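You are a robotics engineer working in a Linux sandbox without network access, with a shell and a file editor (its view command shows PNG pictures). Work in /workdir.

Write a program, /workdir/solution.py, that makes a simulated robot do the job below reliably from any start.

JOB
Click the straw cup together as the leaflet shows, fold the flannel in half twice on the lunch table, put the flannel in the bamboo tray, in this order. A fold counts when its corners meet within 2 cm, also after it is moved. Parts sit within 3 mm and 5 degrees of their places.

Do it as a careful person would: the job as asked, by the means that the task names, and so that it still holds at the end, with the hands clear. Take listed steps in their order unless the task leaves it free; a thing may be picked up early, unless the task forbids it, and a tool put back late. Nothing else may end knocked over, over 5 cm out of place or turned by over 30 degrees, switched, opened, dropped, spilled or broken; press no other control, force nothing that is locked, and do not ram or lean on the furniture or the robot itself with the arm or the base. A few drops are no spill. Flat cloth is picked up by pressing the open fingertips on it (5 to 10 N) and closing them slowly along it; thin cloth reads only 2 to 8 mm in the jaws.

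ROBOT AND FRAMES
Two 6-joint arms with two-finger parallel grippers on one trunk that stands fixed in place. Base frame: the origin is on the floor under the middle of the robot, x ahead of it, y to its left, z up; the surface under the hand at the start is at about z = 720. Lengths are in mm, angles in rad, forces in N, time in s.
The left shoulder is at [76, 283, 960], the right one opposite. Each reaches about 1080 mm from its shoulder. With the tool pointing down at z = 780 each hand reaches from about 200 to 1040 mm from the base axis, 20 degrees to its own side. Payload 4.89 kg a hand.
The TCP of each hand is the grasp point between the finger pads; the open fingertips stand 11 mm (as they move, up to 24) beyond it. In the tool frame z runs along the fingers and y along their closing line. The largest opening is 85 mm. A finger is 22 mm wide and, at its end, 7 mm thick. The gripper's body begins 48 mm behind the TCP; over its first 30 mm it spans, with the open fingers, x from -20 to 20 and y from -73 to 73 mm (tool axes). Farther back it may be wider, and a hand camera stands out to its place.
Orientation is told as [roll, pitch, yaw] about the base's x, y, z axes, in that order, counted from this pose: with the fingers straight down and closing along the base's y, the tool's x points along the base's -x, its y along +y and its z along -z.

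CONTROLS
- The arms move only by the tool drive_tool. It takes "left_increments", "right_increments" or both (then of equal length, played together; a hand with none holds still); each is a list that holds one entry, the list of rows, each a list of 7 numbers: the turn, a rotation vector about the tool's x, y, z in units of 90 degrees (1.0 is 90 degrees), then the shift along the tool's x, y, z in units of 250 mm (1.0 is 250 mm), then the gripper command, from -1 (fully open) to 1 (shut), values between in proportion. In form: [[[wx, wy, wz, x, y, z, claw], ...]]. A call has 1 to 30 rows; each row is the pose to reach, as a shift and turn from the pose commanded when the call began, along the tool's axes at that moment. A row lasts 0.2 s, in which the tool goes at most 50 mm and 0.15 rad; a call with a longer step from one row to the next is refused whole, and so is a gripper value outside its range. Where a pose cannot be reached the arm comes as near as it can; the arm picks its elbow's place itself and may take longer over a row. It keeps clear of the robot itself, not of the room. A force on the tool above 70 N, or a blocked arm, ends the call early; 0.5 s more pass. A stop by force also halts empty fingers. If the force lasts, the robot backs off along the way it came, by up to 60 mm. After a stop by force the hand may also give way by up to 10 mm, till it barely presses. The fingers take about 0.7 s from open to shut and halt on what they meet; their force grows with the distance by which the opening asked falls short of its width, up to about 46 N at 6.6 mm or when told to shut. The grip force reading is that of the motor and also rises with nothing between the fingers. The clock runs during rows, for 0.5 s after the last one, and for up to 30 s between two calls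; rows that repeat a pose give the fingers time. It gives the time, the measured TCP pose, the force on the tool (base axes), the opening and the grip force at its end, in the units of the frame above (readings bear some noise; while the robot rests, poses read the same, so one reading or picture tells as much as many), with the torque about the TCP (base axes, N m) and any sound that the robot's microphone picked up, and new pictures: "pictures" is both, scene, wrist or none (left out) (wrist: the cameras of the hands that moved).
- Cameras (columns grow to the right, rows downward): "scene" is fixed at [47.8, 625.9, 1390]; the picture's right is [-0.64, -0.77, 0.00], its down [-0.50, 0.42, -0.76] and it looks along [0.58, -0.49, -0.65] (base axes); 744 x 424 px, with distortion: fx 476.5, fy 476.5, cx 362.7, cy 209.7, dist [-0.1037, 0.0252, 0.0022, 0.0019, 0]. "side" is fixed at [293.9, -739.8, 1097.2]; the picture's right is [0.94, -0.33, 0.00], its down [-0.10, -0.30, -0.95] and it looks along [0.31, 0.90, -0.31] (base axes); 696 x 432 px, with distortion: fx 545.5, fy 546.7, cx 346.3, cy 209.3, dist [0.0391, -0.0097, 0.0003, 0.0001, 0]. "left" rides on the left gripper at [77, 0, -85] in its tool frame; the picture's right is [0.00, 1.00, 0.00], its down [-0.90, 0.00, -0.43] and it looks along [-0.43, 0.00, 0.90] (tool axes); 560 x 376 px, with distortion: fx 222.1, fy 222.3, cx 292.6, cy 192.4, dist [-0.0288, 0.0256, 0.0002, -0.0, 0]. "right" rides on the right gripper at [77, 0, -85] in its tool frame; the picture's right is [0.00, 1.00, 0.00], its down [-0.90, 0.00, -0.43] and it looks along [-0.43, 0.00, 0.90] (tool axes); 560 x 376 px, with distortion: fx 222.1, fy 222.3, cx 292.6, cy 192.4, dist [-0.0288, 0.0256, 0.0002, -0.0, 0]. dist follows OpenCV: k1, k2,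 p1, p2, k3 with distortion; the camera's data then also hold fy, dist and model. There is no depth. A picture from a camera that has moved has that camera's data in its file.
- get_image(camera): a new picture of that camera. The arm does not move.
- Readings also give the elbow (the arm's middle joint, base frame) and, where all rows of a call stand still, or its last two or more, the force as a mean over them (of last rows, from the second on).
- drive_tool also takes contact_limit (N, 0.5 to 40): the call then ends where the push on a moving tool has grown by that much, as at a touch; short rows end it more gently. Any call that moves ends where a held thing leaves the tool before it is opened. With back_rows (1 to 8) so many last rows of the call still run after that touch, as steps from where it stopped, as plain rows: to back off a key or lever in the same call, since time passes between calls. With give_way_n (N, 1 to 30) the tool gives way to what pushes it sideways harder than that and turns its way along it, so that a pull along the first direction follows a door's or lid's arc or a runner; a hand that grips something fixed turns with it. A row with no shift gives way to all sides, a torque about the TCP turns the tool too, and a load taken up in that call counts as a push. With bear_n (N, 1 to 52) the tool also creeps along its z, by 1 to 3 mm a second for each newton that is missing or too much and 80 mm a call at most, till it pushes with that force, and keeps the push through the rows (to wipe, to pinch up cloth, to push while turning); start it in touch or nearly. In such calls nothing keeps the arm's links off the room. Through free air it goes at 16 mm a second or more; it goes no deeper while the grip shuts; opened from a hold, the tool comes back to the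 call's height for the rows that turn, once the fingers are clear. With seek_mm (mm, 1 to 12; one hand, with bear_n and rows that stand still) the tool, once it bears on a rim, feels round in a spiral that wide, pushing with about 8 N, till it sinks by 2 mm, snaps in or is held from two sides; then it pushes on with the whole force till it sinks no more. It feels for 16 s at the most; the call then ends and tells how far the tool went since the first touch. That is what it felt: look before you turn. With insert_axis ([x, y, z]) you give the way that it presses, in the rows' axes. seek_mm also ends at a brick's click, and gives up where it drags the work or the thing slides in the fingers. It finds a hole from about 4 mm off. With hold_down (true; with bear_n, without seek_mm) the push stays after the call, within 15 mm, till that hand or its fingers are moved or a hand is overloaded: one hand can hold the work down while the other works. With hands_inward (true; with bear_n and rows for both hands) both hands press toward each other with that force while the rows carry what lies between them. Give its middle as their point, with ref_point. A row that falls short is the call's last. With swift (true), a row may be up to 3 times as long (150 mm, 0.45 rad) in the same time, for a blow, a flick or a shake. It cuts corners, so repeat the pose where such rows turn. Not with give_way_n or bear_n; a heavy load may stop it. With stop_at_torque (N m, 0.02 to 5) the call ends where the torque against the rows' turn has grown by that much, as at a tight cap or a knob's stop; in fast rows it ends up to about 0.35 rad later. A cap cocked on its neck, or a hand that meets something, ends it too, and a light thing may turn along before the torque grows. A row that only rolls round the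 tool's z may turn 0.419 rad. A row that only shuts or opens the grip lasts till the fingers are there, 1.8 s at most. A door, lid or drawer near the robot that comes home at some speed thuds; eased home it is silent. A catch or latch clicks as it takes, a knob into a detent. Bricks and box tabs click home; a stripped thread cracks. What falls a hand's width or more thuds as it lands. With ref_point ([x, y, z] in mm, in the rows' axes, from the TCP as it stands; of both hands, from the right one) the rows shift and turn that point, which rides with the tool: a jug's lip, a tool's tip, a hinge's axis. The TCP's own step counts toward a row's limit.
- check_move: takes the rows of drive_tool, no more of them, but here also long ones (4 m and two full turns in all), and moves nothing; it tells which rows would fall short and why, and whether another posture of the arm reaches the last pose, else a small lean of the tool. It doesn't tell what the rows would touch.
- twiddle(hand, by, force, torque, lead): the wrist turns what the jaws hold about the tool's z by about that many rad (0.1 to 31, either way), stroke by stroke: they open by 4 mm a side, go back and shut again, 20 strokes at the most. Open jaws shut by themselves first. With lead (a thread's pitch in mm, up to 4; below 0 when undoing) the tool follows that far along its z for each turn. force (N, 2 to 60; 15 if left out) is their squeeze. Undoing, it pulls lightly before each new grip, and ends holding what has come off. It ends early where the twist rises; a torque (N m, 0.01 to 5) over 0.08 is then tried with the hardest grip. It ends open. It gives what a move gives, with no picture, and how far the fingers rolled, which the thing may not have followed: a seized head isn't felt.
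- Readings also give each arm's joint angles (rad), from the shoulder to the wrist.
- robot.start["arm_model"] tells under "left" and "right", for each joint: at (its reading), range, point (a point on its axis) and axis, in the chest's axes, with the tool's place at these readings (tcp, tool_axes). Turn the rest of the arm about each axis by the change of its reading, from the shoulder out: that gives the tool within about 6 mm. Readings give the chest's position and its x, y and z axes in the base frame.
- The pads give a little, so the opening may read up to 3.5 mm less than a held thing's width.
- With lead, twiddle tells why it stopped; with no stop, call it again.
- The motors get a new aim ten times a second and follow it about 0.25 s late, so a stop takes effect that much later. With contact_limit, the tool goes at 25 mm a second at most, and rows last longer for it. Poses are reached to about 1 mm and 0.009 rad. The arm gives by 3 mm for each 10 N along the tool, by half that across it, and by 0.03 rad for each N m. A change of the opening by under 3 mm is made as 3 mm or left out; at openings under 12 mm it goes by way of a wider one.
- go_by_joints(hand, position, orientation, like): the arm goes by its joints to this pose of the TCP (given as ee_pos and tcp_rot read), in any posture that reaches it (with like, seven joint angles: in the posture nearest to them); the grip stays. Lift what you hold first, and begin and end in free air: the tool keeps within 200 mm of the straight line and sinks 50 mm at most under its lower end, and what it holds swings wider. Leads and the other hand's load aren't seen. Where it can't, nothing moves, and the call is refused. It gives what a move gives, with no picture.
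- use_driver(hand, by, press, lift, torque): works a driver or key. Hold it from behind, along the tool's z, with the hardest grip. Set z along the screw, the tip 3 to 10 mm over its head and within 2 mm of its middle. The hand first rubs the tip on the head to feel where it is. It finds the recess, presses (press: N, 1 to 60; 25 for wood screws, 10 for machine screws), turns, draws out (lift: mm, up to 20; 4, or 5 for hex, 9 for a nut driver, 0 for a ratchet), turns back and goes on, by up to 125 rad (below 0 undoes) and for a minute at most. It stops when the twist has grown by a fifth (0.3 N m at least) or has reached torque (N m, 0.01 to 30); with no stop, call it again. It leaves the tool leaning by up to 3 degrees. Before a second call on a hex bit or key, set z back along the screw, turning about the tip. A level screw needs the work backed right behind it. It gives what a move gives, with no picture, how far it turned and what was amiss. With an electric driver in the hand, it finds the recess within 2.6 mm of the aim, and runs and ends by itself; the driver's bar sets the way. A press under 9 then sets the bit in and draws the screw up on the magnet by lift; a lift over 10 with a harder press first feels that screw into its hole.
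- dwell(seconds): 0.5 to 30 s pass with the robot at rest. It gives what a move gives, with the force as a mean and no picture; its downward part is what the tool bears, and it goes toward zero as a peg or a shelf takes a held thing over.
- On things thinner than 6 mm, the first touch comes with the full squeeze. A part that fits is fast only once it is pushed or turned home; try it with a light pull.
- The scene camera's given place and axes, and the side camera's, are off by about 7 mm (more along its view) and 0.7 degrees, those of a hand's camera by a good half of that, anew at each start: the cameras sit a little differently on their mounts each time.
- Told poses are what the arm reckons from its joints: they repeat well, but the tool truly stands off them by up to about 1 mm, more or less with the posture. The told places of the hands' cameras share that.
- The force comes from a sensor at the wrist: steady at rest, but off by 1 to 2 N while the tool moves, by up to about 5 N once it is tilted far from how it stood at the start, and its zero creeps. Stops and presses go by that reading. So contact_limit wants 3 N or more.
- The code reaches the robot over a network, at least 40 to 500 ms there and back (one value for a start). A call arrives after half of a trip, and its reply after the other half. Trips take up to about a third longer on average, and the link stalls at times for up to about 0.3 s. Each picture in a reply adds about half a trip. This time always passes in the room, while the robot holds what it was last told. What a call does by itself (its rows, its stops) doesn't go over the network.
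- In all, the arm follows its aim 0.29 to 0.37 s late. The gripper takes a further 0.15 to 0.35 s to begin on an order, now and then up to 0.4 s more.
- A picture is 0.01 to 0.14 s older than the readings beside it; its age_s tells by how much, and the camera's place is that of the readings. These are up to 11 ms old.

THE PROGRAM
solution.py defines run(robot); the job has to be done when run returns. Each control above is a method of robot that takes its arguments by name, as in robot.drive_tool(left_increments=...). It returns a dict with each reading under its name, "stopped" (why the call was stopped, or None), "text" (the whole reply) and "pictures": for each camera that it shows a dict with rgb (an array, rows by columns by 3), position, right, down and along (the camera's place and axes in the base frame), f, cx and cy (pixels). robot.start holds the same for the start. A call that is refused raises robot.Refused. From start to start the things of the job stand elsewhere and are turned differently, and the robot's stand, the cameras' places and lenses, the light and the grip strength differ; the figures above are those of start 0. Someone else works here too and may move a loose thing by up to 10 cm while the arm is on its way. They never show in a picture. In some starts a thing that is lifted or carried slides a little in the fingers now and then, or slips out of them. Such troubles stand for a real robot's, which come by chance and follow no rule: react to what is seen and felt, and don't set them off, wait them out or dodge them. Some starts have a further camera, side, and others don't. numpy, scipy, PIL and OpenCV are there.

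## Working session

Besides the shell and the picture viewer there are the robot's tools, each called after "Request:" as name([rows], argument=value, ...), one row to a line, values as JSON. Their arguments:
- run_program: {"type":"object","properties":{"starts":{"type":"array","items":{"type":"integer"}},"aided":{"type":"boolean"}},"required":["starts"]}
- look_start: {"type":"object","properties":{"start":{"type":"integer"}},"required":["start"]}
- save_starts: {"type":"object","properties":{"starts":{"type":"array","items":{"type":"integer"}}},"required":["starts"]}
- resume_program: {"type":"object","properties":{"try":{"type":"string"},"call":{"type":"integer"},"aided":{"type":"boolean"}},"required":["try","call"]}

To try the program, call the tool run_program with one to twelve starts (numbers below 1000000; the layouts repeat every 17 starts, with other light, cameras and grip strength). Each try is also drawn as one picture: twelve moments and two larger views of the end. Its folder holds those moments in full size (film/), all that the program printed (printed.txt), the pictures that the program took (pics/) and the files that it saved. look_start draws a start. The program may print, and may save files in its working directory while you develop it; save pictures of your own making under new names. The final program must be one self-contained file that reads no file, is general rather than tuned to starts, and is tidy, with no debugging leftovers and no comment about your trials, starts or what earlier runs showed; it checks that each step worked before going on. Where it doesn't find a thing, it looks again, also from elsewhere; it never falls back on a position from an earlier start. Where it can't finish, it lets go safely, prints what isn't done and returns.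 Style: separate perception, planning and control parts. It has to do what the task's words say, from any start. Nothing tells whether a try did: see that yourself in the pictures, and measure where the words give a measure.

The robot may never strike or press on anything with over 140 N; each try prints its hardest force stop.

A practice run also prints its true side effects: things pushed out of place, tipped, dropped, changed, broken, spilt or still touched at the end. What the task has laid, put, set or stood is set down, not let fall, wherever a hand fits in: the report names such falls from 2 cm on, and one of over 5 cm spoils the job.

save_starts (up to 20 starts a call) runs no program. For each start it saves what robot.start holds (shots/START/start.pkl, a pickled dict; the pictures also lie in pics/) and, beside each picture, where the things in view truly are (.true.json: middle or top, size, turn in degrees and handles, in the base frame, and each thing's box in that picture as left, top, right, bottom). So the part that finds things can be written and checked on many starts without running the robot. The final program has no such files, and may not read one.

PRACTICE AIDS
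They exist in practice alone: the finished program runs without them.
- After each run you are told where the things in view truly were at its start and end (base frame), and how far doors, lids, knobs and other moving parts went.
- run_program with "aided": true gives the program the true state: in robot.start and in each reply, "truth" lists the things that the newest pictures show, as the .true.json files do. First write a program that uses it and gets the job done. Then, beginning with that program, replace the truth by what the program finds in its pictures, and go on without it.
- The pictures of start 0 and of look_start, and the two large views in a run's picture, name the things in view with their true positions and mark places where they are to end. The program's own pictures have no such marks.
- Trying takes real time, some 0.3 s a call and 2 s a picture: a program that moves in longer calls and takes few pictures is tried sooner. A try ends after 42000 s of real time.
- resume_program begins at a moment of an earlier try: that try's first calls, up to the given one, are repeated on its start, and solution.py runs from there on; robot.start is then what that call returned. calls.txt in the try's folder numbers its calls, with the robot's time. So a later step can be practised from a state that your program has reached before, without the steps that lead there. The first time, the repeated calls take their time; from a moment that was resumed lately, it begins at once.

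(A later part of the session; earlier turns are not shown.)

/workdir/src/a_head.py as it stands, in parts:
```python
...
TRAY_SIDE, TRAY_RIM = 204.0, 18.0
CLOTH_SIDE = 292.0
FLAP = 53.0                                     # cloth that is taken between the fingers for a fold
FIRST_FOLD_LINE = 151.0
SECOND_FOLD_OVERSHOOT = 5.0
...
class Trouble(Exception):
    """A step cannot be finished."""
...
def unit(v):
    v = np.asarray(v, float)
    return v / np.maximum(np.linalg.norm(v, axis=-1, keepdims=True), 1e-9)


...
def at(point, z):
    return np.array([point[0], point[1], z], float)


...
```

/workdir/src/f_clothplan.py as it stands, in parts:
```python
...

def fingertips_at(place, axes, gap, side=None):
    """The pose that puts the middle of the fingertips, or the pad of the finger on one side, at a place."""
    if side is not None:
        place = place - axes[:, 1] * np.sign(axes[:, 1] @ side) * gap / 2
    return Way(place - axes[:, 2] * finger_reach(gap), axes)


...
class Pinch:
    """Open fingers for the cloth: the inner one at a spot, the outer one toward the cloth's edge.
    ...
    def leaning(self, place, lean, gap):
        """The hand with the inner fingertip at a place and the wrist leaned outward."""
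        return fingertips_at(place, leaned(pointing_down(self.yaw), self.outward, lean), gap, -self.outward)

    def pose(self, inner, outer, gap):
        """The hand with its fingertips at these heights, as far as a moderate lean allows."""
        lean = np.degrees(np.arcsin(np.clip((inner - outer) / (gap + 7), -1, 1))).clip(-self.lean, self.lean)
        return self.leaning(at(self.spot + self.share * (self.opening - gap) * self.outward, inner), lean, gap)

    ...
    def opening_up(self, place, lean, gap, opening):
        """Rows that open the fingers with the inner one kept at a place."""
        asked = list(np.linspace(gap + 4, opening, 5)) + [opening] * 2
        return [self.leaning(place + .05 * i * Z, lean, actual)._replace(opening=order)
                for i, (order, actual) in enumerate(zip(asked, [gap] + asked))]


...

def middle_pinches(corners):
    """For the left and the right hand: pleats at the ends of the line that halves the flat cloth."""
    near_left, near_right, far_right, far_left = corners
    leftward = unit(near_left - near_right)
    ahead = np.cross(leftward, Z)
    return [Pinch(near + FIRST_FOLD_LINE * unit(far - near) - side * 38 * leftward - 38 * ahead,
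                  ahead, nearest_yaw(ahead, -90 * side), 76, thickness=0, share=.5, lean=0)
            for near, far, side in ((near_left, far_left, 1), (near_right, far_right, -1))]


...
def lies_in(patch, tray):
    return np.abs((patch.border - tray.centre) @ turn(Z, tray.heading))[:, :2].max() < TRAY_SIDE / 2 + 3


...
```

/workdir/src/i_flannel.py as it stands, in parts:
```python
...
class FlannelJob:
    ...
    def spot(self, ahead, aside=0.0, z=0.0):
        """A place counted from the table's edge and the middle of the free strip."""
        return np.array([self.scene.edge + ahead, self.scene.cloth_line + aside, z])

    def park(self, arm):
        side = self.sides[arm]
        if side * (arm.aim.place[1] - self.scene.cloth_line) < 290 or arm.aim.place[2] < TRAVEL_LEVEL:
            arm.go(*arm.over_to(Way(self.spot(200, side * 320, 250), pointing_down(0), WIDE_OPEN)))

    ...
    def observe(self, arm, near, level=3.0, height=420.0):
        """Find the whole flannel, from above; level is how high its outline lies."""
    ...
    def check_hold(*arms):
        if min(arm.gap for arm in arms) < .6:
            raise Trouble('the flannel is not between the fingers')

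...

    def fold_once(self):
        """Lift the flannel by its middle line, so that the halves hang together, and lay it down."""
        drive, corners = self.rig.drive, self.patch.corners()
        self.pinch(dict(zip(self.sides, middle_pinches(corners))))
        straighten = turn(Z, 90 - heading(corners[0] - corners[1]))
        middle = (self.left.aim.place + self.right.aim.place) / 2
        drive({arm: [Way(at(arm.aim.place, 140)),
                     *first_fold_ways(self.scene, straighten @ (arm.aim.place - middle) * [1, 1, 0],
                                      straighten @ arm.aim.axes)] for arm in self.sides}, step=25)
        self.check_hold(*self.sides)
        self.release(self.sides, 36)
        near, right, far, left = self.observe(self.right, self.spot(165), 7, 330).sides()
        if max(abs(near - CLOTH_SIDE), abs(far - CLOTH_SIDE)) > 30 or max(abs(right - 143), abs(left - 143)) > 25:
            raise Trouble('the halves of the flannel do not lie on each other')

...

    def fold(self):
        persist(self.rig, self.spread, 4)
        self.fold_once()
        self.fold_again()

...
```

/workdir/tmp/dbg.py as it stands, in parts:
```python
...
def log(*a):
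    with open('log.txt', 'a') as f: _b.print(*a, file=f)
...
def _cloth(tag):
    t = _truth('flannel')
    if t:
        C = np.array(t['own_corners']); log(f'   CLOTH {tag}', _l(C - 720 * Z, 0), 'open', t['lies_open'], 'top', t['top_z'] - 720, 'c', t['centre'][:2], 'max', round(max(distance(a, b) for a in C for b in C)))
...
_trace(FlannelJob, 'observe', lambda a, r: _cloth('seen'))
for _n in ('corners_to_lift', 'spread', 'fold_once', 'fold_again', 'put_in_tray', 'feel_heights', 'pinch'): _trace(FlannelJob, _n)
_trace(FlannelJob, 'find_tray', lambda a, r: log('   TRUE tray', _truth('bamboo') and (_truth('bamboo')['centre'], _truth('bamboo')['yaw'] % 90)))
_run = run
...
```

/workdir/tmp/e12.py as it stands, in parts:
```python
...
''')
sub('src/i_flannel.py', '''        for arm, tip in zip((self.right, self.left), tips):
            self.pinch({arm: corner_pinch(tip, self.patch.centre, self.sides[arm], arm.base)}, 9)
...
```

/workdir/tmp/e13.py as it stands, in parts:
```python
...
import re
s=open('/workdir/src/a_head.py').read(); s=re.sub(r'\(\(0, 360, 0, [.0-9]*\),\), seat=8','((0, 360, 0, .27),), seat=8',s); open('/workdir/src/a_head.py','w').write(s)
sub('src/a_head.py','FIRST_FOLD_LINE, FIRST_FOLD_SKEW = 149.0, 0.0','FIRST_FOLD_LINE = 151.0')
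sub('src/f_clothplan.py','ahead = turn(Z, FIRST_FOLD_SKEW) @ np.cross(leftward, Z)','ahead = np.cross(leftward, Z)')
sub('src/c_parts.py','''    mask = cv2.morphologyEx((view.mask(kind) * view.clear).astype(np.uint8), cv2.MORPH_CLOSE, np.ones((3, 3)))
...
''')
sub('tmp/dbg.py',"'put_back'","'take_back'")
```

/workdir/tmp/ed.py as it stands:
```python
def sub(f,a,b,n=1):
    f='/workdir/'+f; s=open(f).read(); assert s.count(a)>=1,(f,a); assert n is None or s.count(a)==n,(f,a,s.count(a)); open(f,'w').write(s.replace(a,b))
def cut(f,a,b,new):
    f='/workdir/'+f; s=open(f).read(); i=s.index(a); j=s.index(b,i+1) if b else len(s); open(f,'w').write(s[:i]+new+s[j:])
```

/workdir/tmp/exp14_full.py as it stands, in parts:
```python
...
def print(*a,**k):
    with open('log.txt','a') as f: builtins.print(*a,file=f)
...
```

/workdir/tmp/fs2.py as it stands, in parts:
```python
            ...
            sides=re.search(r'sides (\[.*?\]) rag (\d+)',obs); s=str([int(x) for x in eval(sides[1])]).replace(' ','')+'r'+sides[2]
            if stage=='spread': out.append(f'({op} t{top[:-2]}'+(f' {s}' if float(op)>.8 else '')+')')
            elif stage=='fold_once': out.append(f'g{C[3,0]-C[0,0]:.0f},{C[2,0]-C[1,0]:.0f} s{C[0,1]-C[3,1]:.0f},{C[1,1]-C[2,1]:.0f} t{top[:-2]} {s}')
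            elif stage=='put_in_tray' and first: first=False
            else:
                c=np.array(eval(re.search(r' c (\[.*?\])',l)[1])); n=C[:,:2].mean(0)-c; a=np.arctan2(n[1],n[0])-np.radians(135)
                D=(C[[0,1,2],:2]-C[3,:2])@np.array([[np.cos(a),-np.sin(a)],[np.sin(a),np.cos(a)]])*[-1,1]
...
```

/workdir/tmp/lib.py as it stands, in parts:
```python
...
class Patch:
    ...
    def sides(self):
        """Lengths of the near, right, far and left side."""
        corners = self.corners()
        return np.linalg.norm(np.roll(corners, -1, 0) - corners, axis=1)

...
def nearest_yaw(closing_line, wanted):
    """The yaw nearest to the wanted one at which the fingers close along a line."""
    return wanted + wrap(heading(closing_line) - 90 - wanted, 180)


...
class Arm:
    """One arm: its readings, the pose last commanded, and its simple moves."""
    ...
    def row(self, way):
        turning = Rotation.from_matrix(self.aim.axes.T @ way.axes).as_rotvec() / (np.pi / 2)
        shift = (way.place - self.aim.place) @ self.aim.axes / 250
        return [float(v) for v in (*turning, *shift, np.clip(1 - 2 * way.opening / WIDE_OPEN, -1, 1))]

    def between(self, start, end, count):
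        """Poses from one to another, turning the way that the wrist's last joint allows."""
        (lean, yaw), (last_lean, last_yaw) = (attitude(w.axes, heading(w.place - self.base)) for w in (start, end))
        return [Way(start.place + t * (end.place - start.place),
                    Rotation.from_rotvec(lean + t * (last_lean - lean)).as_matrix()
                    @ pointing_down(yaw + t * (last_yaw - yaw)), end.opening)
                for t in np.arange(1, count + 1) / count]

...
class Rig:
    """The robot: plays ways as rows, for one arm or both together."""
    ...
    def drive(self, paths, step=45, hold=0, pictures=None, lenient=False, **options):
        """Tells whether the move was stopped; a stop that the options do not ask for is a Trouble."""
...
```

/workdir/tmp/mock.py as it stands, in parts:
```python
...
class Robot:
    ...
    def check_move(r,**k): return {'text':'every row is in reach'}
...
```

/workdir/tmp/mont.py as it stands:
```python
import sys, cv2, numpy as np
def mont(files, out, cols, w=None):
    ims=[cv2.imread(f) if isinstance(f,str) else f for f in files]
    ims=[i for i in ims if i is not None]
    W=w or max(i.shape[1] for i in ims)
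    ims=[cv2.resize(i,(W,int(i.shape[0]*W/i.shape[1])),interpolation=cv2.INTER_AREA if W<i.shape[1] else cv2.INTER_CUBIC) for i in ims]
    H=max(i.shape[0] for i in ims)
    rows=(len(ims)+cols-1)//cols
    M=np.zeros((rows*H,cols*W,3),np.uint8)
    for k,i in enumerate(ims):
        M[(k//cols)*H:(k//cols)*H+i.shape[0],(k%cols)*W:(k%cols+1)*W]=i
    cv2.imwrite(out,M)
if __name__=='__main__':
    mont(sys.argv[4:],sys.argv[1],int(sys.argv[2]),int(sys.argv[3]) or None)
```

```bash
cd /workdir/tmp && for f in exp8 exp9 exp10 exp11 exp12 exp13 exp14; do echo "#### $f $(wc -l < $f.py)"; grep -n "^def \|^#\|\"\"\"" $f.py | cut -c1-150 | head -14; done; echo; grep -n "def fold" -A26 exp11.py | cut -c1-190 | head -70
```

```text
#### exp8 51
1:def away(L,R,O):
3:def fold1B(r,L,R,O,delta=4,inset=40,op=70):
15:def fold2B(robot,r,L,R,O,goff,delta=4):
36:def carryB(robot,r,L,e,din,goff,roll,hz=800):
#### exp9 76
2:def tcp(c,R,g,z): return np.r_[c[:2],z]-R[:,2]*tip(g)
3:def grab(J,op,top,force=15,rows=8,lag=1,bear=0,lift=775,high=True,pics='wrist'):
4:    """J: (arm, middle xy, R)"""
16:def ungrab(J,op,zt):
20:def drape(arms,end,d,th,zend,tag,op=36):
21:    """hang, then lay down trailing behind the hands, whose middle ends at end"""
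29:def fold1C(r,L,R,O,trials,th,inset=36,op=76):
41:def fold2C(r,L,R,O,trials,th,op=78):
53:def carryC(robot,r,L,e,mode,dist):
#### exp10 63
1:def rot2(v,deg):
3:def ang(v): return np.degrees(np.arctan2(v[1],v[0]))
4:def drape2(arms,end,d,turn,th,zend,tag,op=36,drag=150):
16:def fold1D(r,L,R,O,th,inset=36,op=76):
27:def fold2D(r,L,R,O,goff,th,op=78,two=False):
43:def carryD(robot,r,L,dist,op,low):
#### exp11 59
1:def fpose(Q,R,s,g):
2:    """TCP that puts the inner tip edge of the finger on side s (sign along tool y) at Q"""
4:def fold1E(r,L,R,O,th,inset=36,op=76):
14:def valley(r,L,R,O,op=60,sin=66,goff=55,roll=3,th=35,h=12,over=0,H=65,force=11):
36:def scoop(r,L,R,O,e,din=50,phi=45,goff=0,op=84):
#### exp12 48
1:def fold1F(r,L,R,O,th,inset=36,op=76,drag=200):
17:def stroke(r,L,e,z,s0,ln,goff=22):
18:    """closed fingers, s0 from the spine towards the corners"""
25:def scoop2(r,L,R,O,e,din=45,phi=30,goff=0,op=84,back=0,zlow=719.5):
#### exp13 73
1:def fold1G(r,L,R,O,th,inset=36,op=76,drag=180):
18:def valley2(r,A,O,op=60,sin=48,goff=45,roll=7,th=60,h=10,over=0,H=65,force=11):
38:def stack(r,tag,d):
39:    """top to bottom, d = outwards at the open end, g = outwards at the open side"""
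42:def edge_scoop(r,L,e,din,phi,goff,diag=False,op=84,tray=True):
#### exp14 71
1:def prelude(robot,L,R,O):
25:def fold1H(r,L,R,O,edge,al,th,inset=36,op=76):
44:def corner_scoop(r,L,e,back,din=65,phi=30,op=84,H=35):

4:def fold1E(r,L,R,O,th,inset=36,op=76):
5-    C=corners(r); near,far=order(C)
6-    e=unit(C[near[0]]-C[near[1]]); g=np.array([e[1],-e[0]])
7-    J=[(A,(C[a]+C[b])/2+g*2-sg*e*inset,yawR(yaw_for(g,-90*sg))) for A,a,b,sg in zip((L,R),near,far,(1,-1))]
8-    r,zt=grab(J,op,727,force=10,rows=6,lag=1,pics='none')
9-    print('TRY1',((corners(r)-C)@g).round(),[r[h+'_finger_gap'] for h in('left','right')],np.round(zt,1))
10-    drape2([L,R],O+[-295,-45],-g,0,th,752,'fold1',drag=140)
11-    r=move([(A,[([*(O+p),930],yawR(0,15),85)]) for A,p in((L,[-170,135]),(R,[-200,-175]))],pictures='both'); tp(r,'flannel')
12-    C=corners(r); print('FOLD1',th,inset,[(round(float((C[a]-C[b])@g)),round(float((C[a]-C[b])@e))) for a,b in zip(far,near)],truth(r,'flannel')['top_z'],truth(r,'flannel')['lies_open'],r
13-    return r
14-def valley(r,L,R,O,op=60,sin=66,goff=55,roll=3,th=35,h=12,over=0,H=65,force=11):
15-    C=corners(r); e=unit(C[3]+C[0]-C[2]-C[1]); g=np.array([e[1],-e[0]]); y=yaw_for(e,0)
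16-    L.go([O[0]-150,O[1]+400,960],yawR(0))
17-    edge=(C[0]+C[3])/2-g*goff; far=(C[1]+C[2])/2-g*goff; Q=edge-e*sin
18-    R0_=yawR(y); s=-np.sign(R0_[:2,1]@e); Rp=tilt(R0_,e,roll)
19-    R.path([(fpose([*Q,830],Rp,s,op),Rp,op),(fpose([*Q,745],Rp,s,op),)],tag='above',pictures='wrist')
20-    R.go(fpose([*Q,714],Rp,s,op),step=4,contact_limit=3.5,tag='touch')
21-    zt=(R.m+Rp[:,1]*s*op/2+Rp[:,2]*tip(op))[2]; z=zt-.3*force
22-    gs=list(np.linspace(op,14,7))[1:]+[0,0]; gz=[op]+gs[:5]+[10,10]
23-    R.path([(fpose([*Q,z+.5],Rp,s,op),),(fpose([*Q,z],Rp,s,op),)]+[(fpose([*Q,z+.05*i],Rp,s,k),None,q) for i,(q,k) in enumerate(zip(gs,gz))],hold=1,tag='close')
24-    r=R.go(fpose([*Q,750],Rp,s,10),step=15,pictures='both',tag='lift'); tp(r,'flannel'); print('TRY2',((corners(r)-C)@e).round(),((corners(r)-C)@g).round(),r['right_finger_gap'],round(zt,
25-    E=far+e*(sin-over); ways=[]
26-    for t in np.linspace(0,1,9)[1:]:
27-        Rk=tilt(R0_,-e,-roll+(th+roll)*min(1,t*1.3)); z=750+(732+h-750)*t+(H-12)*np.sin(np.pi*t)
28-        ways.append((fpose([*(Q+(E-Q)*(1-np.cos(np.pi*t))/2),z],Rk,s,10),Rk))
29-    r=R.path(ways,step=20,pictures='both',tag='fold2'); tp(r,'flannel'); rel(r,'HELD',e,g,1)
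30-    T=np.r_[E,732+h]; gs=[14,30,45,60,75,75,75]; gz=[10,14,30,45,60,75,75]
```

```bash
cd /workdir && grep -n ">> put_in_tray" -A60 runs/021_start63/log.txt | cut -c1-210 | head -62; for d in runs/0{18,20,21}_start*; do echo -n "$(basename $d) "; grep -h "TRUE tray" $d/log.txt | sed 's/   TRUE tray //; s/, 7[0-9.]*\]/]/' | uniq | tr '\n' ' '; echo; done | awk 'NF>5'
```

```text
211:>> put_in_tray
212->> find_tray
213-   292.6 l n11 [697.4, 453.6, 305.1] > [697.0, 452.4, 308.0] y0 l8 F[0.1, 0.8, 0.2] g85.1/0.0 wrist  
214-<< find_rectangle (.) Rect([569.7, 444.7, 18.0] 67.5)
215-<< find_tray  Rect([569.7, 444.7, 18.0] 67.5)
216-   TRUE tray ([576.0, 444.0, 729.0], 69.0)
217->> observe left [572.1, 177.3, 0.0] 12 300
218-   296.4 l n11 [636.5, 177.3, 205.1] > [635.4, 176.7, 205.2] y0 l8 F[-0.7, 1.0, 0.4] g85.1/0.0 wrist  
219-<< find_flannel . Patch(whole True area 0.243 c [572.0, 178.0] hd -0.7 sides [151.0, 145.0, 142.0, 138.0] rag 6 corners [[504.0, 255.0], [500.0, 105.0], [645.0, 105.0], [642.0, 247.0]])
220-<< observe  Patch(whole True area 0.243 c [572.0, 178.0] hd -0.7 sides [151.0, 145.0, 142.0, 138.0] rag 6 corners [[504.0, 255.0], [500.0, 105.0], [645.0, 105.0], [642.0, 247.0]])
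221-   CLOTH seen [[508.0, 253.0, 7.0], [516.0, 256.0, 16.0], [524.0, 240.0, 23.0], [522.0, 247.0, 3.0]] open 0.27 top 55.0 c [582.0, 177.0] max 21
222->> pinch .
223-   299.4 l n9 [526.0, 233.2, 54.5] > [525.4, 233.0, 54.2] y44 l6 F[0.1, 1.2, 0.6] g85.1/0.1  
224->> feel_heights left .
225-   300.8 l n2 [526.0, 233.2, 38.5] > [525.5, 233.3, 38.8] y44 l6 F[0.6, 1.4, 0.7] g85.1/0.2  
226-   303.5 l n12 [526.0, 233.2, 3.5] > [525.5, 233.2, 19.5] y44 l7 F[-0.3, 1.5, 3.3] g85.1/0.2 3.5 stopped in row 9 (left hand): the force on the tool changed by as much as w 
227-   304.8 l n2 [525.6, 233.6, 25.7] > [525.3, 232.9, 25.6] y44 l17 F[0.6, 1.0, 0.4] g85.1/0.0  
228-   306.3 l n12 [525.6, 233.6, -9.3] > [525.2, 233.1, 23.3] y44 l16 F[0.8, 1.1, 1.4] g85.1/0.0 3.5 stopped in row 3 (left hand): the force on the tool changed by as much as w 
229-<< feel_heights  (13.04, -1.38)
230-   311.2 l n15 [544.0, 214.8, 27.5] > [543.9, 215.9, 29.1] y44 l30 F[-1.4, 2.1, 5.1] g8.8/39.3  
231-   312.6 l n2 [544.0, 214.8, 42.5] > [544.2, 215.3, 42.7] y44 l30 F[0.8, 1.4, 0.8] g8.8/40.0  
232-<< pinch  13.04
233-   315.2 l n8 [553.4, 205.1, 61.5] > [553.3, 205.5, 61.4] y44 l9 F[-0.5, 1.6, 0.2] g8.4/39.4 wrist  
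234-   CLOTH lifted [[550.0, 209.0, 50.0], [558.0, 208.0, 86.0], [557.0, 203.0, 71.0], [555.0, 214.0, 45.0]] open 0.23 top 86.0 c [580.0, 180.0] max 11
235-   320.6 l n21 [562.4, 477.3, 45.5] > [562.2, 477.7, 46.0] y23 l10 F[-0.5, 1.8, 3.8] g8.4/38.8  
236-   323.6 l n10 [551.7, 503.2, 93.4] > [550.7, 503.3, 92.9] y23 l10 F[-0.3, 0.9, 0.4] g70.0/0.1  
237->> find_tray
238-   326.5 l n10 [697.4, 453.6, 305.1] > [696.7, 455.0, 305.3] y0 l8 F[-0.3, 1.2, 0.2] g85.1/0.0 wrist  
239-<< find_rectangle (.) Rect([567.6, 499.7, 18.0] 75.0)
240-<< find_tray  Rect([567.6, 499.7, 18.0] 75.0)
241-   TRUE tray ([565.0, 504.0, 729.0], 76.0)
242->> observe left [569.7, 444.7, 0.0] 12 300
243-   329.5 l n7 [634.1, 444.7, 205.1] > [633.6, 445.7, 204.6] y-0 l8 F[-0.4, 1.4, 0.6] g85.1/0.0 wrist  
244-<< find_flannel . Patch(whole True area 0.259 c [558.0, 441.0] hd -34.6 sides [164.0, 154.0, 141.0, 138.0] rag 12 corners [[551.0, 543.0], [445.0, 417.0], [580.0, 343.0], [660.0, 459.0]])
245-<< observe  Patch(whole True area 0.259 c [558.0, 441.0] hd -34.6 sides [164.0, 154.0, 141.0, 138.0] rag 12 corners [[551.0, 543.0], [445.0, 417.0], [580.0, 343.0], [660.0, 459.0]])
246-   CLOTH seen [[551.0, 539.0, 8.0], [556.0, 540.0, 16.0], [555.0, 523.0, 28.0], [560.0, 519.0, 8.0]] open 0.27 top 50.0 c [567.0, 439.0] max 22
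247->> pinch .
248-   332.0 l n6 [556.6, 512.1, 54.5] > [556.1, 512.6, 54.3] y10 l6 F[-0.2, 1.3, 0.6] g85.1/0.1  
249->> feel_heights left .
250-   333.3 l n2 [556.6, 512.1, 38.5] > [555.9, 512.4, 37.8] y10 l6 F[0.0, 1.2, 0.8] g85.1/0.1  
251-   335.6 l n12 [556.6, 512.1, 3.5] > [556.2, 512.8, 24.8] y11 l7 F[-0.1, 1.5, 3.2] g85.1/1.2 3.5 stopped in row 7 (left hand): the force on the tool changed by as much as w 
252-   337.0 l n2 [556.5, 512.5, 31.0] > [556.3, 512.2, 30.8] y10 l17 F[-0.4, 1.7, 0.2] g85.1/0.0  
253-   338.4 l n12 [556.5, 512.5, -4.0] > [556.1, 512.0, 28.4] y11 l16 F[0.2, 1.5, 0.7] g85.1/0.3 3.5 stopped in row 3 (left hand): the force on the tool changed by as much as w 
254-<< feel_heights  (18.34, 3.72)
255-   343.2 l n15 [561.2, 486.7, 32.8] > [561.1, 487.7, 34.4] y10 l30 F[-0.2, 2.8, 5.7] g10.8/39.8  
256-   344.5 l n2 [561.2, 486.7, 47.8] > [561.5, 486.6, 48.0] y10 l30 F[0.5, 1.5, -0.1] g10.3/40.0  
257-<< pinch  18.34
258-   347.1 l n8 [563.7, 473.5, 66.8] > [563.9, 473.7, 66.9] y10 l10 F[-0.8, 1.7, 0.4] g9.9/38.1 wrist  
259-   CLOTH lifted [[562.0, 481.0, 46.0], [568.0, 480.0, 60.0], [563.0, 468.0, 85.0], [567.0, 479.0, 51.0]] open 0.22 top 85.0 c [567.0, 443.0] max 13
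260-   350.5 l n11 [562.2, 532.8, 50.8] > [562.8, 533.0, 51.0] y30 l10 F[-0.7, 1.1, 1.1] g9.7/37.5  
261-   353.5 l n10 [548.2, 557.0, 98.7] > [548.3, 557.2, 98.9] y30 l10 F[-0.7, 0.8, 0.5] g70.4/0.0  
262->> find_tray
263-   356.7 l n11 [697.4, 453.6, 305.1] > [698.0, 453.0, 305.2] y0 l8 F[-0.7, 0.7, 0.3] g85.1/0.1 wrist  
264-<< find_rectangle (.) Rect([567.6, 499.7, 18.0] 75.0)
265-<< find_tray  Rect([567.6, 499.7, 18.0] 75.0)
266-   TRUE tray ([565.0, 505.0, 729.0], 76.0)
267->> observe left [567.6, 499.7, 0.0] 12 300
268-   359.6 l n7 [632.0, 499.7, 205.1] > [632.3, 500.1, 205.4] y0 l8 F[-0.4, 0.6, 0.1] g85.1/0.1 wrist  
269-<< find_flannel . Patch(whole True area 0.264 c [562.0, 506.0] hd -27.6 sides [163.0, 147.0, 151.0, 143.0] rag 17 corners [[538.0, 609.0], [456.0, 468.0], [589.0, 408.0], [662.0, 540.0]])
270-<< observe  Patch(whole True area 0.264 c [562.0, 506.0] hd -27.6 sides [163.0, 147.0, 151.0, 143.0] rag 17 corners [[538.0, 609.0], [456.0, 468.0], [589.0, 408.0], [662.0, 540.0]])
271-   CLOTH seen [[538.0, 604.0, 8.0], [544.0, 603.0, 13.0], [544.0, 588.0, 27.0], [553.0, 579.0, 8.0]] open 0.28 top 45.0 c [571.0, 505.0] max 29
018_start19 ([563.0, 323.0], 87.0) ([567.0, 304.0], 40.0) ([514.0, 318.0], 9.0) ([545.0, 294.0], 9.0) ([499.0, 327.0], 82.0) 
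018_start22 ([705.0, 384.0], 4.0) ([707.0, 385.0], 4.0) ([687.0, 350.0], 3.0) 
018_start28 ([718.0, 350.0], 68.0) ([724.0, 312.0], 68.0) 
020_start37 ([612.0, 354.0], 25.0) ([602.0, 294.0], 23.0) 
020_start46 ([576.0, 444.0], 69.0) ([604.0, 392.0], 67.0) 
021_start145 ([546.0, 285.0], 87.0) ([550.0, 281.0], 86.0) 
021_start63 ([576.0, 444.0], 69.0) ([565.0, 504.0], 76.0) ([565.0, 505.0], 76.0) 
```

```bash
cd /workdir && cat tmp/nocup.py; grep -i "moved\|someone\|pushed" runs/021_start63/printed.txt runs/021_start63/calls.txt | head; tail -5 runs/021_start63/calls.txt | cut -c1-200; cd runs/021_start63/pics; python3 ../../../tmp/mont.py /workdir/tmp/o.png 3 500 $(ls *.png | grep -v '^000' | tail -9)
```

```text
CupJob.assemble = lambda s: None
_HOLD = [[649,-45],[673,-20],[623,-55],[764,-62],[733,-114],[703,-32],[713,-18],[690,-163],[749,29],[707,-201],[752,-77],[714,-121],[682,9],[603,-72],[623,-136],[709,-54]]
def _layout():
    c = _truth('holder')['centre'][:2]; d = [distance(c, h) for h in _HOLD]
    return int(np.argmin(d)) if min(d) < 5 else 16
class _Cap(BaseException): pass
_play3 = Rig._play
def _play4(s, *a, **k):
    if s.readings['time_s'] > _CAP: log('!! CAP'); raise _Cap()
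    return _play3(s, *a, **k)
Rig._play = _play4
_CAP = 480
def _MAIN(robot):
    _variant(_layout())
    try: _run(robot)
    except _Cap: pass
108 347.1 s drive_tool
109 350.5 s drive_tool
110 353.5 s drive_tool
111 356.7 s drive_tool
112 359.6 s drive_tool
```

View /workdir/tmp/o.png

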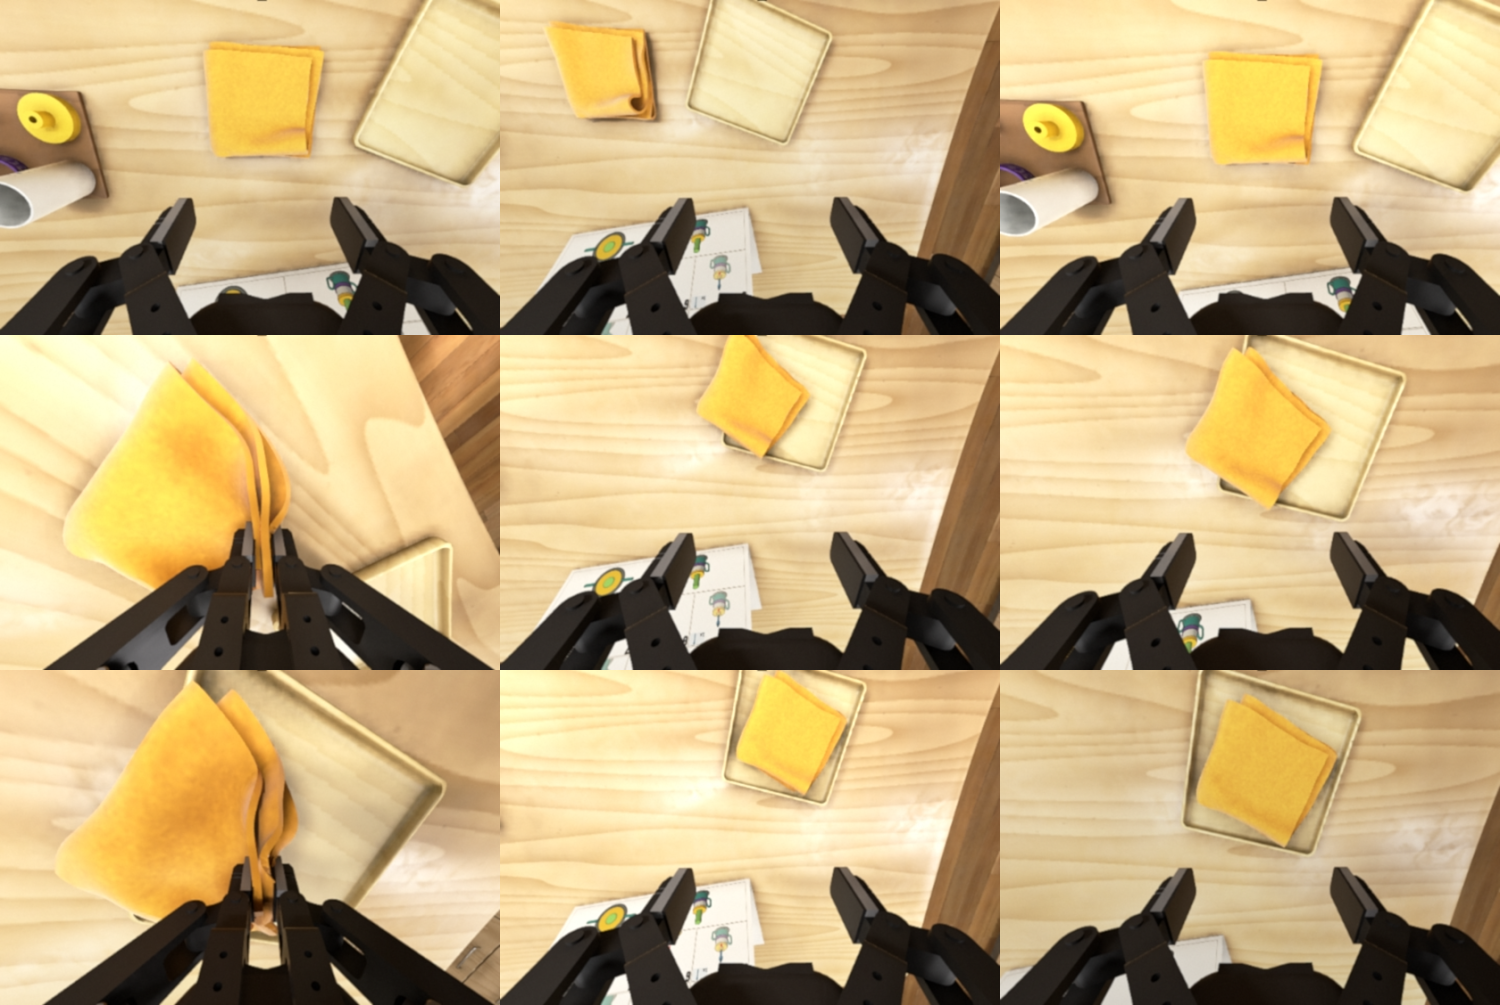

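```bash
cd /workdir/tmp && cat > e14.py <<'P'
from ed import *
sub('src/a_head.py','FIRST_FOLD_LINE = 151.0','FIRST_FOLD_OVERSHOOT, FIRST_FOLD_SHEAR, FIRST_FOLD_LEAN = 2.0, 8.0, 60.0\nSECOND_FOLD_SHEAR = 3.0')
cut('src/f_clothplan.py','def middle_pinches','def corner_scoop','''def fold_over(start, goal, thickness, wanted_yaw, last_lean):
    """One hand's part in a fold that brings a place on the cloth's edge to a goal.

    Gives the pinch, the way over, and the way out of the cloth.
    """
    across = unit(goal - start)
    pinch = Pinch(start + FLAP * across, -across, nearest_yaw(across, wanted_yaw), FLAP + 9, thickness, lean=7)
    end = at(goal - FLAP * across, 12 + 1.25 * thickness)
    over = [pinch.leaning(at(pinch.spot + (end - pinch.spot) * (1 - np.cos(np.pi * t)) / 2,
                             end[2] + 8 * (1 - t) + 53 * np.sin(np.pi * t)),
                          pinch.lean - (pinch.lean + last_lean) * min(1, 1.3 * t), 10)
            for t in np.linspace(0, 1, 9)[1:]]
    out = [pinch.leaning(end + away * across + up * Z, -last_lean, 75) for away, up in ((29, 10), (73, 30), (73, 100))]
    return Fold(pinch, over, pinch.opening_up(end, -last_lean, 10, 75) + out)


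def first_fold(corners, side):
    """For the left (side 1) or the right (-1) hand: the far hem goes onto the near one."""
    near_left, near_right, far_right, far_left = corners
    near, far = (near_left, far_left) if side > 0 else (near_right, far_right)
    leftward = unit(near_left - near_right)
    goal = near + FIRST_FOLD_OVERSHOOT * unit(near - far) + FIRST_FOLD_SHEAR * leftward
    inset = -side * 50 * leftward
    return fold_over(far + inset, goal + inset, 4, -90 * side, FIRST_FOLD_LEAN)


def second_fold(corners):
    """The strip's right end goes onto its left end."""
    near_left, near_right, _, _ = corners
    leftward = unit(near_left - near_right)
    ahead = np.cross(leftward, Z)
    goal = near_left + SECOND_FOLD_OVERSHOOT * leftward - SECOND_FOLD_SHEAR * ahead
    return fold_over(near_right + 50 * ahead, goal + 50 * ahead, 8, 0, 60)


''')
sub('src/f_clothplan.py','def fingertips_at(','''Fold = namedtuple('Fold', 'pinch over out')


def fingertips_at(''')
cut('src/i_flannel.py','    def fold_once','    def fold(self)','''    def turn_over(self, folds):
        """Carry out the hands' parts in a fold."""
        self.pinch({arm: fold.pinch for arm, fold in folds.items()}, 11)
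        self.rig.drive({arm: fold.over for arm, fold in folds.items()}, step=20)
        self.check_hold(*folds)
        self.rig.drive({arm: fold.out for arm, fold in folds.items()}, step=20)

    def fold_once(self):
        """Carry the far hem over onto the near one."""
        corners = self.patch.corners()
        self.turn_over({arm: first_fold(corners, side) for arm, side in self.sides.items()})
        near, right, far, left = self.observe(self.right, self.spot(165), 7, 330).sides()
        if max(abs(near - CLOTH_SIDE), abs(far - CLOTH_SIDE)) > 30 or max(abs(right - 138), abs(left - 138)) > 32:
            raise Trouble('the halves of the flannel do not lie on each other')

    def fold_again(self):
        """Carry the strip's right end over onto its left end."""
        corners = self.patch.corners()
        self.park(self.right)
        self.turn_over({self.left: second_fold(corners)})
        self.open_corner = corners[0]
        packet = self.observe(self.left, (corners[0] + corners[2]) / 2 + 70 * Y, 12, 300)
        if np.abs(packet.sides() - 152).max() > 30:
            raise Trouble('the quarters of the flannel do not lie on each other')

''')
P
cp -r ../src ../src_021 && python3 e14.py && cat > reach.py <<'P'


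def run(robot):
    rig = Rig(robot)
    for edge in (295, 350, 445):
        for line in (-95, 105):
            C = np.array([[edge + 70, line + 148, 0], [edge + 70, line - 148, 0], [edge + 366, line - 148, 0], [edge + 366, line + 148, 0.]])
            for lean in (60, 45):
                globals()['FIRST_FOLD_LEAN'] = lean
                rows = {}
                for arm, side in ((rig.left, 1), (rig.right, -1)):
                    f = first_fold(C, side); start = arm.aim; R = []
                    first = f.pinch.pose(100, 100, 60)._replace(opening=60)
                    ways = arm.between(start, first, 4) + f.over + f.out[-5:]
                    rows[arm.side + '_increments'] = [[arm.row(w._replace(opening=60)) for w in ways]]
                print(edge, line, lean, robot.check_move(**rows)['text'][:330].replace('\n', ' '))
P
python3 build.py reach
```

```text
1938 lines
```

Request:
run_program(starts=[0], aided=true)

```text
start 0: the program ran to its end; ended at 6 s after 12 calls; force stops 0; side effects: none; picture: runs/022_start0/film.png
truly, at the start (base frame, mm): two-handled cup holder middle [649.0, -45.0, 756.0], turned -11.0 degrees; white cup liner middle [646.0, -169.0, 773.0], turned -93.0 degrees; purple name band middle [639.0, -264.0, 735.0], turned -93.0 degrees; blue straw middle [644.0, -342.0, 790.0], turned -93.0 degrees; yellow cup lid middle [556.0, -168.0, 742.0], turned -93.0 degrees; pink mouthpiece middle [548.0, -252.0, 743.0], turned -93.0 degrees; green straw cover middle [549.0, -322.0, 762.0], turned -93.0 degrees; flannel middle [595.0, 195.0, 738.0], its own corners [[499.0, 207.0, 723.0], [582.0, 133.0, 723.0], [771.0, 226.0, 723.0], [561.0, 301.0, 725.0]], 38% lying open; lunch table top [750.0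, 100.0, 720.0], turned 180.0 degrees; cloth tray top [519.0, 421.0, 725.0], turned -70.0 degrees; bamboo tray middle [519.0, 421.0, 729.0], turned -70.0 degrees; cup parts board middle [598.0, -245.0, 742.0], turned -93.0 degrees; straw cup leaflet middle [914.0, 163.0, 853.0], turned -75.0 degrees
truly, at the end (base frame, mm): two-handled cup holder middle [649.0, -45.0, 756.0], turned -11.0 degrees; white cup liner middle [646.0, -169.0, 773.0], turned -93.0 degrees; purple name band middle [639.0, -264.0, 735.0], turned -93.0 degrees; blue straw middle [644.0, -342.0, 790.0], turned -93.0 degrees; yellow cup lid middle [556.0, -168.0, 742.0], turned -93.0 degrees; pink mouthpiece middle [548.0, -252.0, 743.0], turned -93.0 degrees; green straw cover middle [549.0, -322.0, 762.0], turned -93.0 degrees; flannel middle [595.0, 195.0, 738.0], its own corners [[499.0, 207.0, 723.0], [582.0, 133.0, 723.0], [771.0, 226.0, 723.0], [561.0, 301.0, 725.0]], 38% lying open; lunch table top [750.0, 100.0, 720.0], turned 180.0 degrees; cloth tray top [519.0, 421.0, 725.0], turned -70.0 degrees; bamboo tray middle [519.0, 421.0, 729.0], turned -70.0 degrees; cup parts board middle [598.0, -245.0, 742.0], turned -93.0 degrees; straw cup leaflet middle [914.0, 163.0, 853.0], turned -75.0 degrees
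295 -95 60 left hand would fall short: row 10, 11, 12, 13, 14, 15, 16 (row 10: the arm would meet the robot's body; short by 6.0 mm and 0.035 rad; another posture of the arm reaches the last pose) right hand would fall short: row 10, 11, 12, 13, 14, 15, 16, 17 (row 10: the arm would meet the robot's body; short by 12.0 mm and 0.052 rad; an
295 -95 45 every row is in reach
295 105 60 left hand would fall short: row 10, 11, 12, 13, 14, 15, 16, 17 (row 10: the arm would meet the robot's body; short by 12.0 mm and 0.052 rad; no clear posture reaches the last pose from here; it does with the tool turned by [0.105, 0.175, 0.157] rad about the base axes) right hand would fall short: row 10, 11, 12, 13, 14, 15, 16 
295 105 45 left hand would fall short: row 16, 17 (row 16: the arm would meet the robot's body; short by 26.0 mm and 0.0 rad; no clear posture reaches the last pose from here; it does with the tool turned by [0.0, 0.262, 0.0] rad about the base axes)
350 -95 60 left hand would fall short: row 11, 12, 15, 16, 17 (row 11: the arm would meet the robot's body; short by 9.0 mm and 0.017 rad; another posture of the arm reaches the last pose) right hand would fall short: row 11, 12, 15, 16, 17 (row 11: the arm would meet the robot's body; short by 19.0 mm and 0.017 rad; another posture of the
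350 -95 45 every row is in reach
350 105 60 left hand would fall short: row 11, 12, 13, 14, 15, 16, 17 (row 11: the arm would meet the robot's body; short by 21.0 mm and 0.017 rad; another posture of the arm reaches the last pose) right hand would fall short: row 11, 12, 15, 16, 17 (row 11: the arm would meet the robot's body; short by 8.0 mm and 0.0 rad; another posture 
350 105 45 every row is in reach
445 -95 60 every row is in reach
445 -95 45 every row is in reach
445 105 60 every row is in reach
445 105 45 every row is in reach
```

```bash
cd /workdir/tmp && cat > e15.py <<'P'
from ed import *
sub('src/a_head.py','= 2.0, 8.0, 60.0','= 2.0, 8.0, 45.0')
sub('src/f_clothplan.py','''    out = [pinch.leaning(end + away * across + up * Z, -last_lean, 75) for away, up in ((29, 10), (73, 30), (73, 100))]
''','''    out = [pinch.leaning(end + away * across + up * Z, less - last_lean, 75)
           for away, up, less in ((29, 8, 4), (70, 28, 17), (70, 100, 30))]
''')
sub('src/f_clothplan.py','< TRAY_SIDE / 2 + 3','< TRAY_SIDE / 2 + 15')
sub('tmp/dbg.py',"'fold_once', 'fold_again'","'fold_once', 'fold_again'")
P
python3 e15.py; cat > var.py <<'P'
_ORDER = [0,2,3,5,6,7,11,12,13,14,15,16]
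_CAP = 360
def _variant(k):
    i = _ORDER.index(k) if k in _ORDER else 0
    V = dict(zip(('FIRST_FOLD_OVERSHOOT', 'FIRST_FOLD_SHEAR'), [(0, 8), (6, 8), (0, 0)][i % 3]))
    globals().update(V); log('VAR', k, V)
_look = Arm.look
def _look2(s, *a, **k):
    v = _look(s, *a, **k)
    if s.side == 'left' and s.gap < 20: _cloth('lifted')
    return v
Arm.look = _look2
P
python3 - <<'P'
s=open('/workdir/tmp/fs2.py').read()
s=s.replace("""            if stage=='spread': out""","""            if stage=='spread':
                c0=C.mean(0); idx=[int(np.argmax((C-c0)@d)) for d in ([1,1,0],[1,-1,0],[-1,-1,0],[-1,1,0])]
                if int(sys.argv[1])<23: idx=idx[::-1]
            else: C=C[idx]
            if stage=='spread': out""")
open('/workdir/tmp/fs2.py','w').write(s)
P
cd /workdir; python3 tmp/fs2.py 021 | sed -n 11,15p | cut -c1-150; python3 tmp/build.py dbg && python3 tmp/mock.py 3 | tail -3; python3 tmp/build.py dbg nocup var
```

```text
021_start52 1LINE:151,SKEW:0 
   spread: (0.38 t55) (0.38 t50) f4/-0 g3.5 f4/-1 g5.9 (0.99 t11 [295,297,295,296]r8) 
   fold_o: f4/4 f4/4 g6.8 g12,12 s7,7 t25 [297,150,304,146]r6 
   fold_a: f7/-1 g8.4 MAX 18 [[11,7],[6,11],[-1,-6]] z[3,8,20,21] t41 [151,141,142,140]r6 
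   put_in: f14/-1 g11.1 MAX 16 [[15,6],[12,8],[11,-8]] z[8,8,15,27] t42 [144,146,144,152]r11
2010 lines
3 time 443 calls 184 pics 54 {'holder': [545.0, -478.0, 7.0], 'mouthpiece': [545.0, -478.0, 120.0], 'cover': [545.0, -478.0, 90.0]}
2040 lines
```

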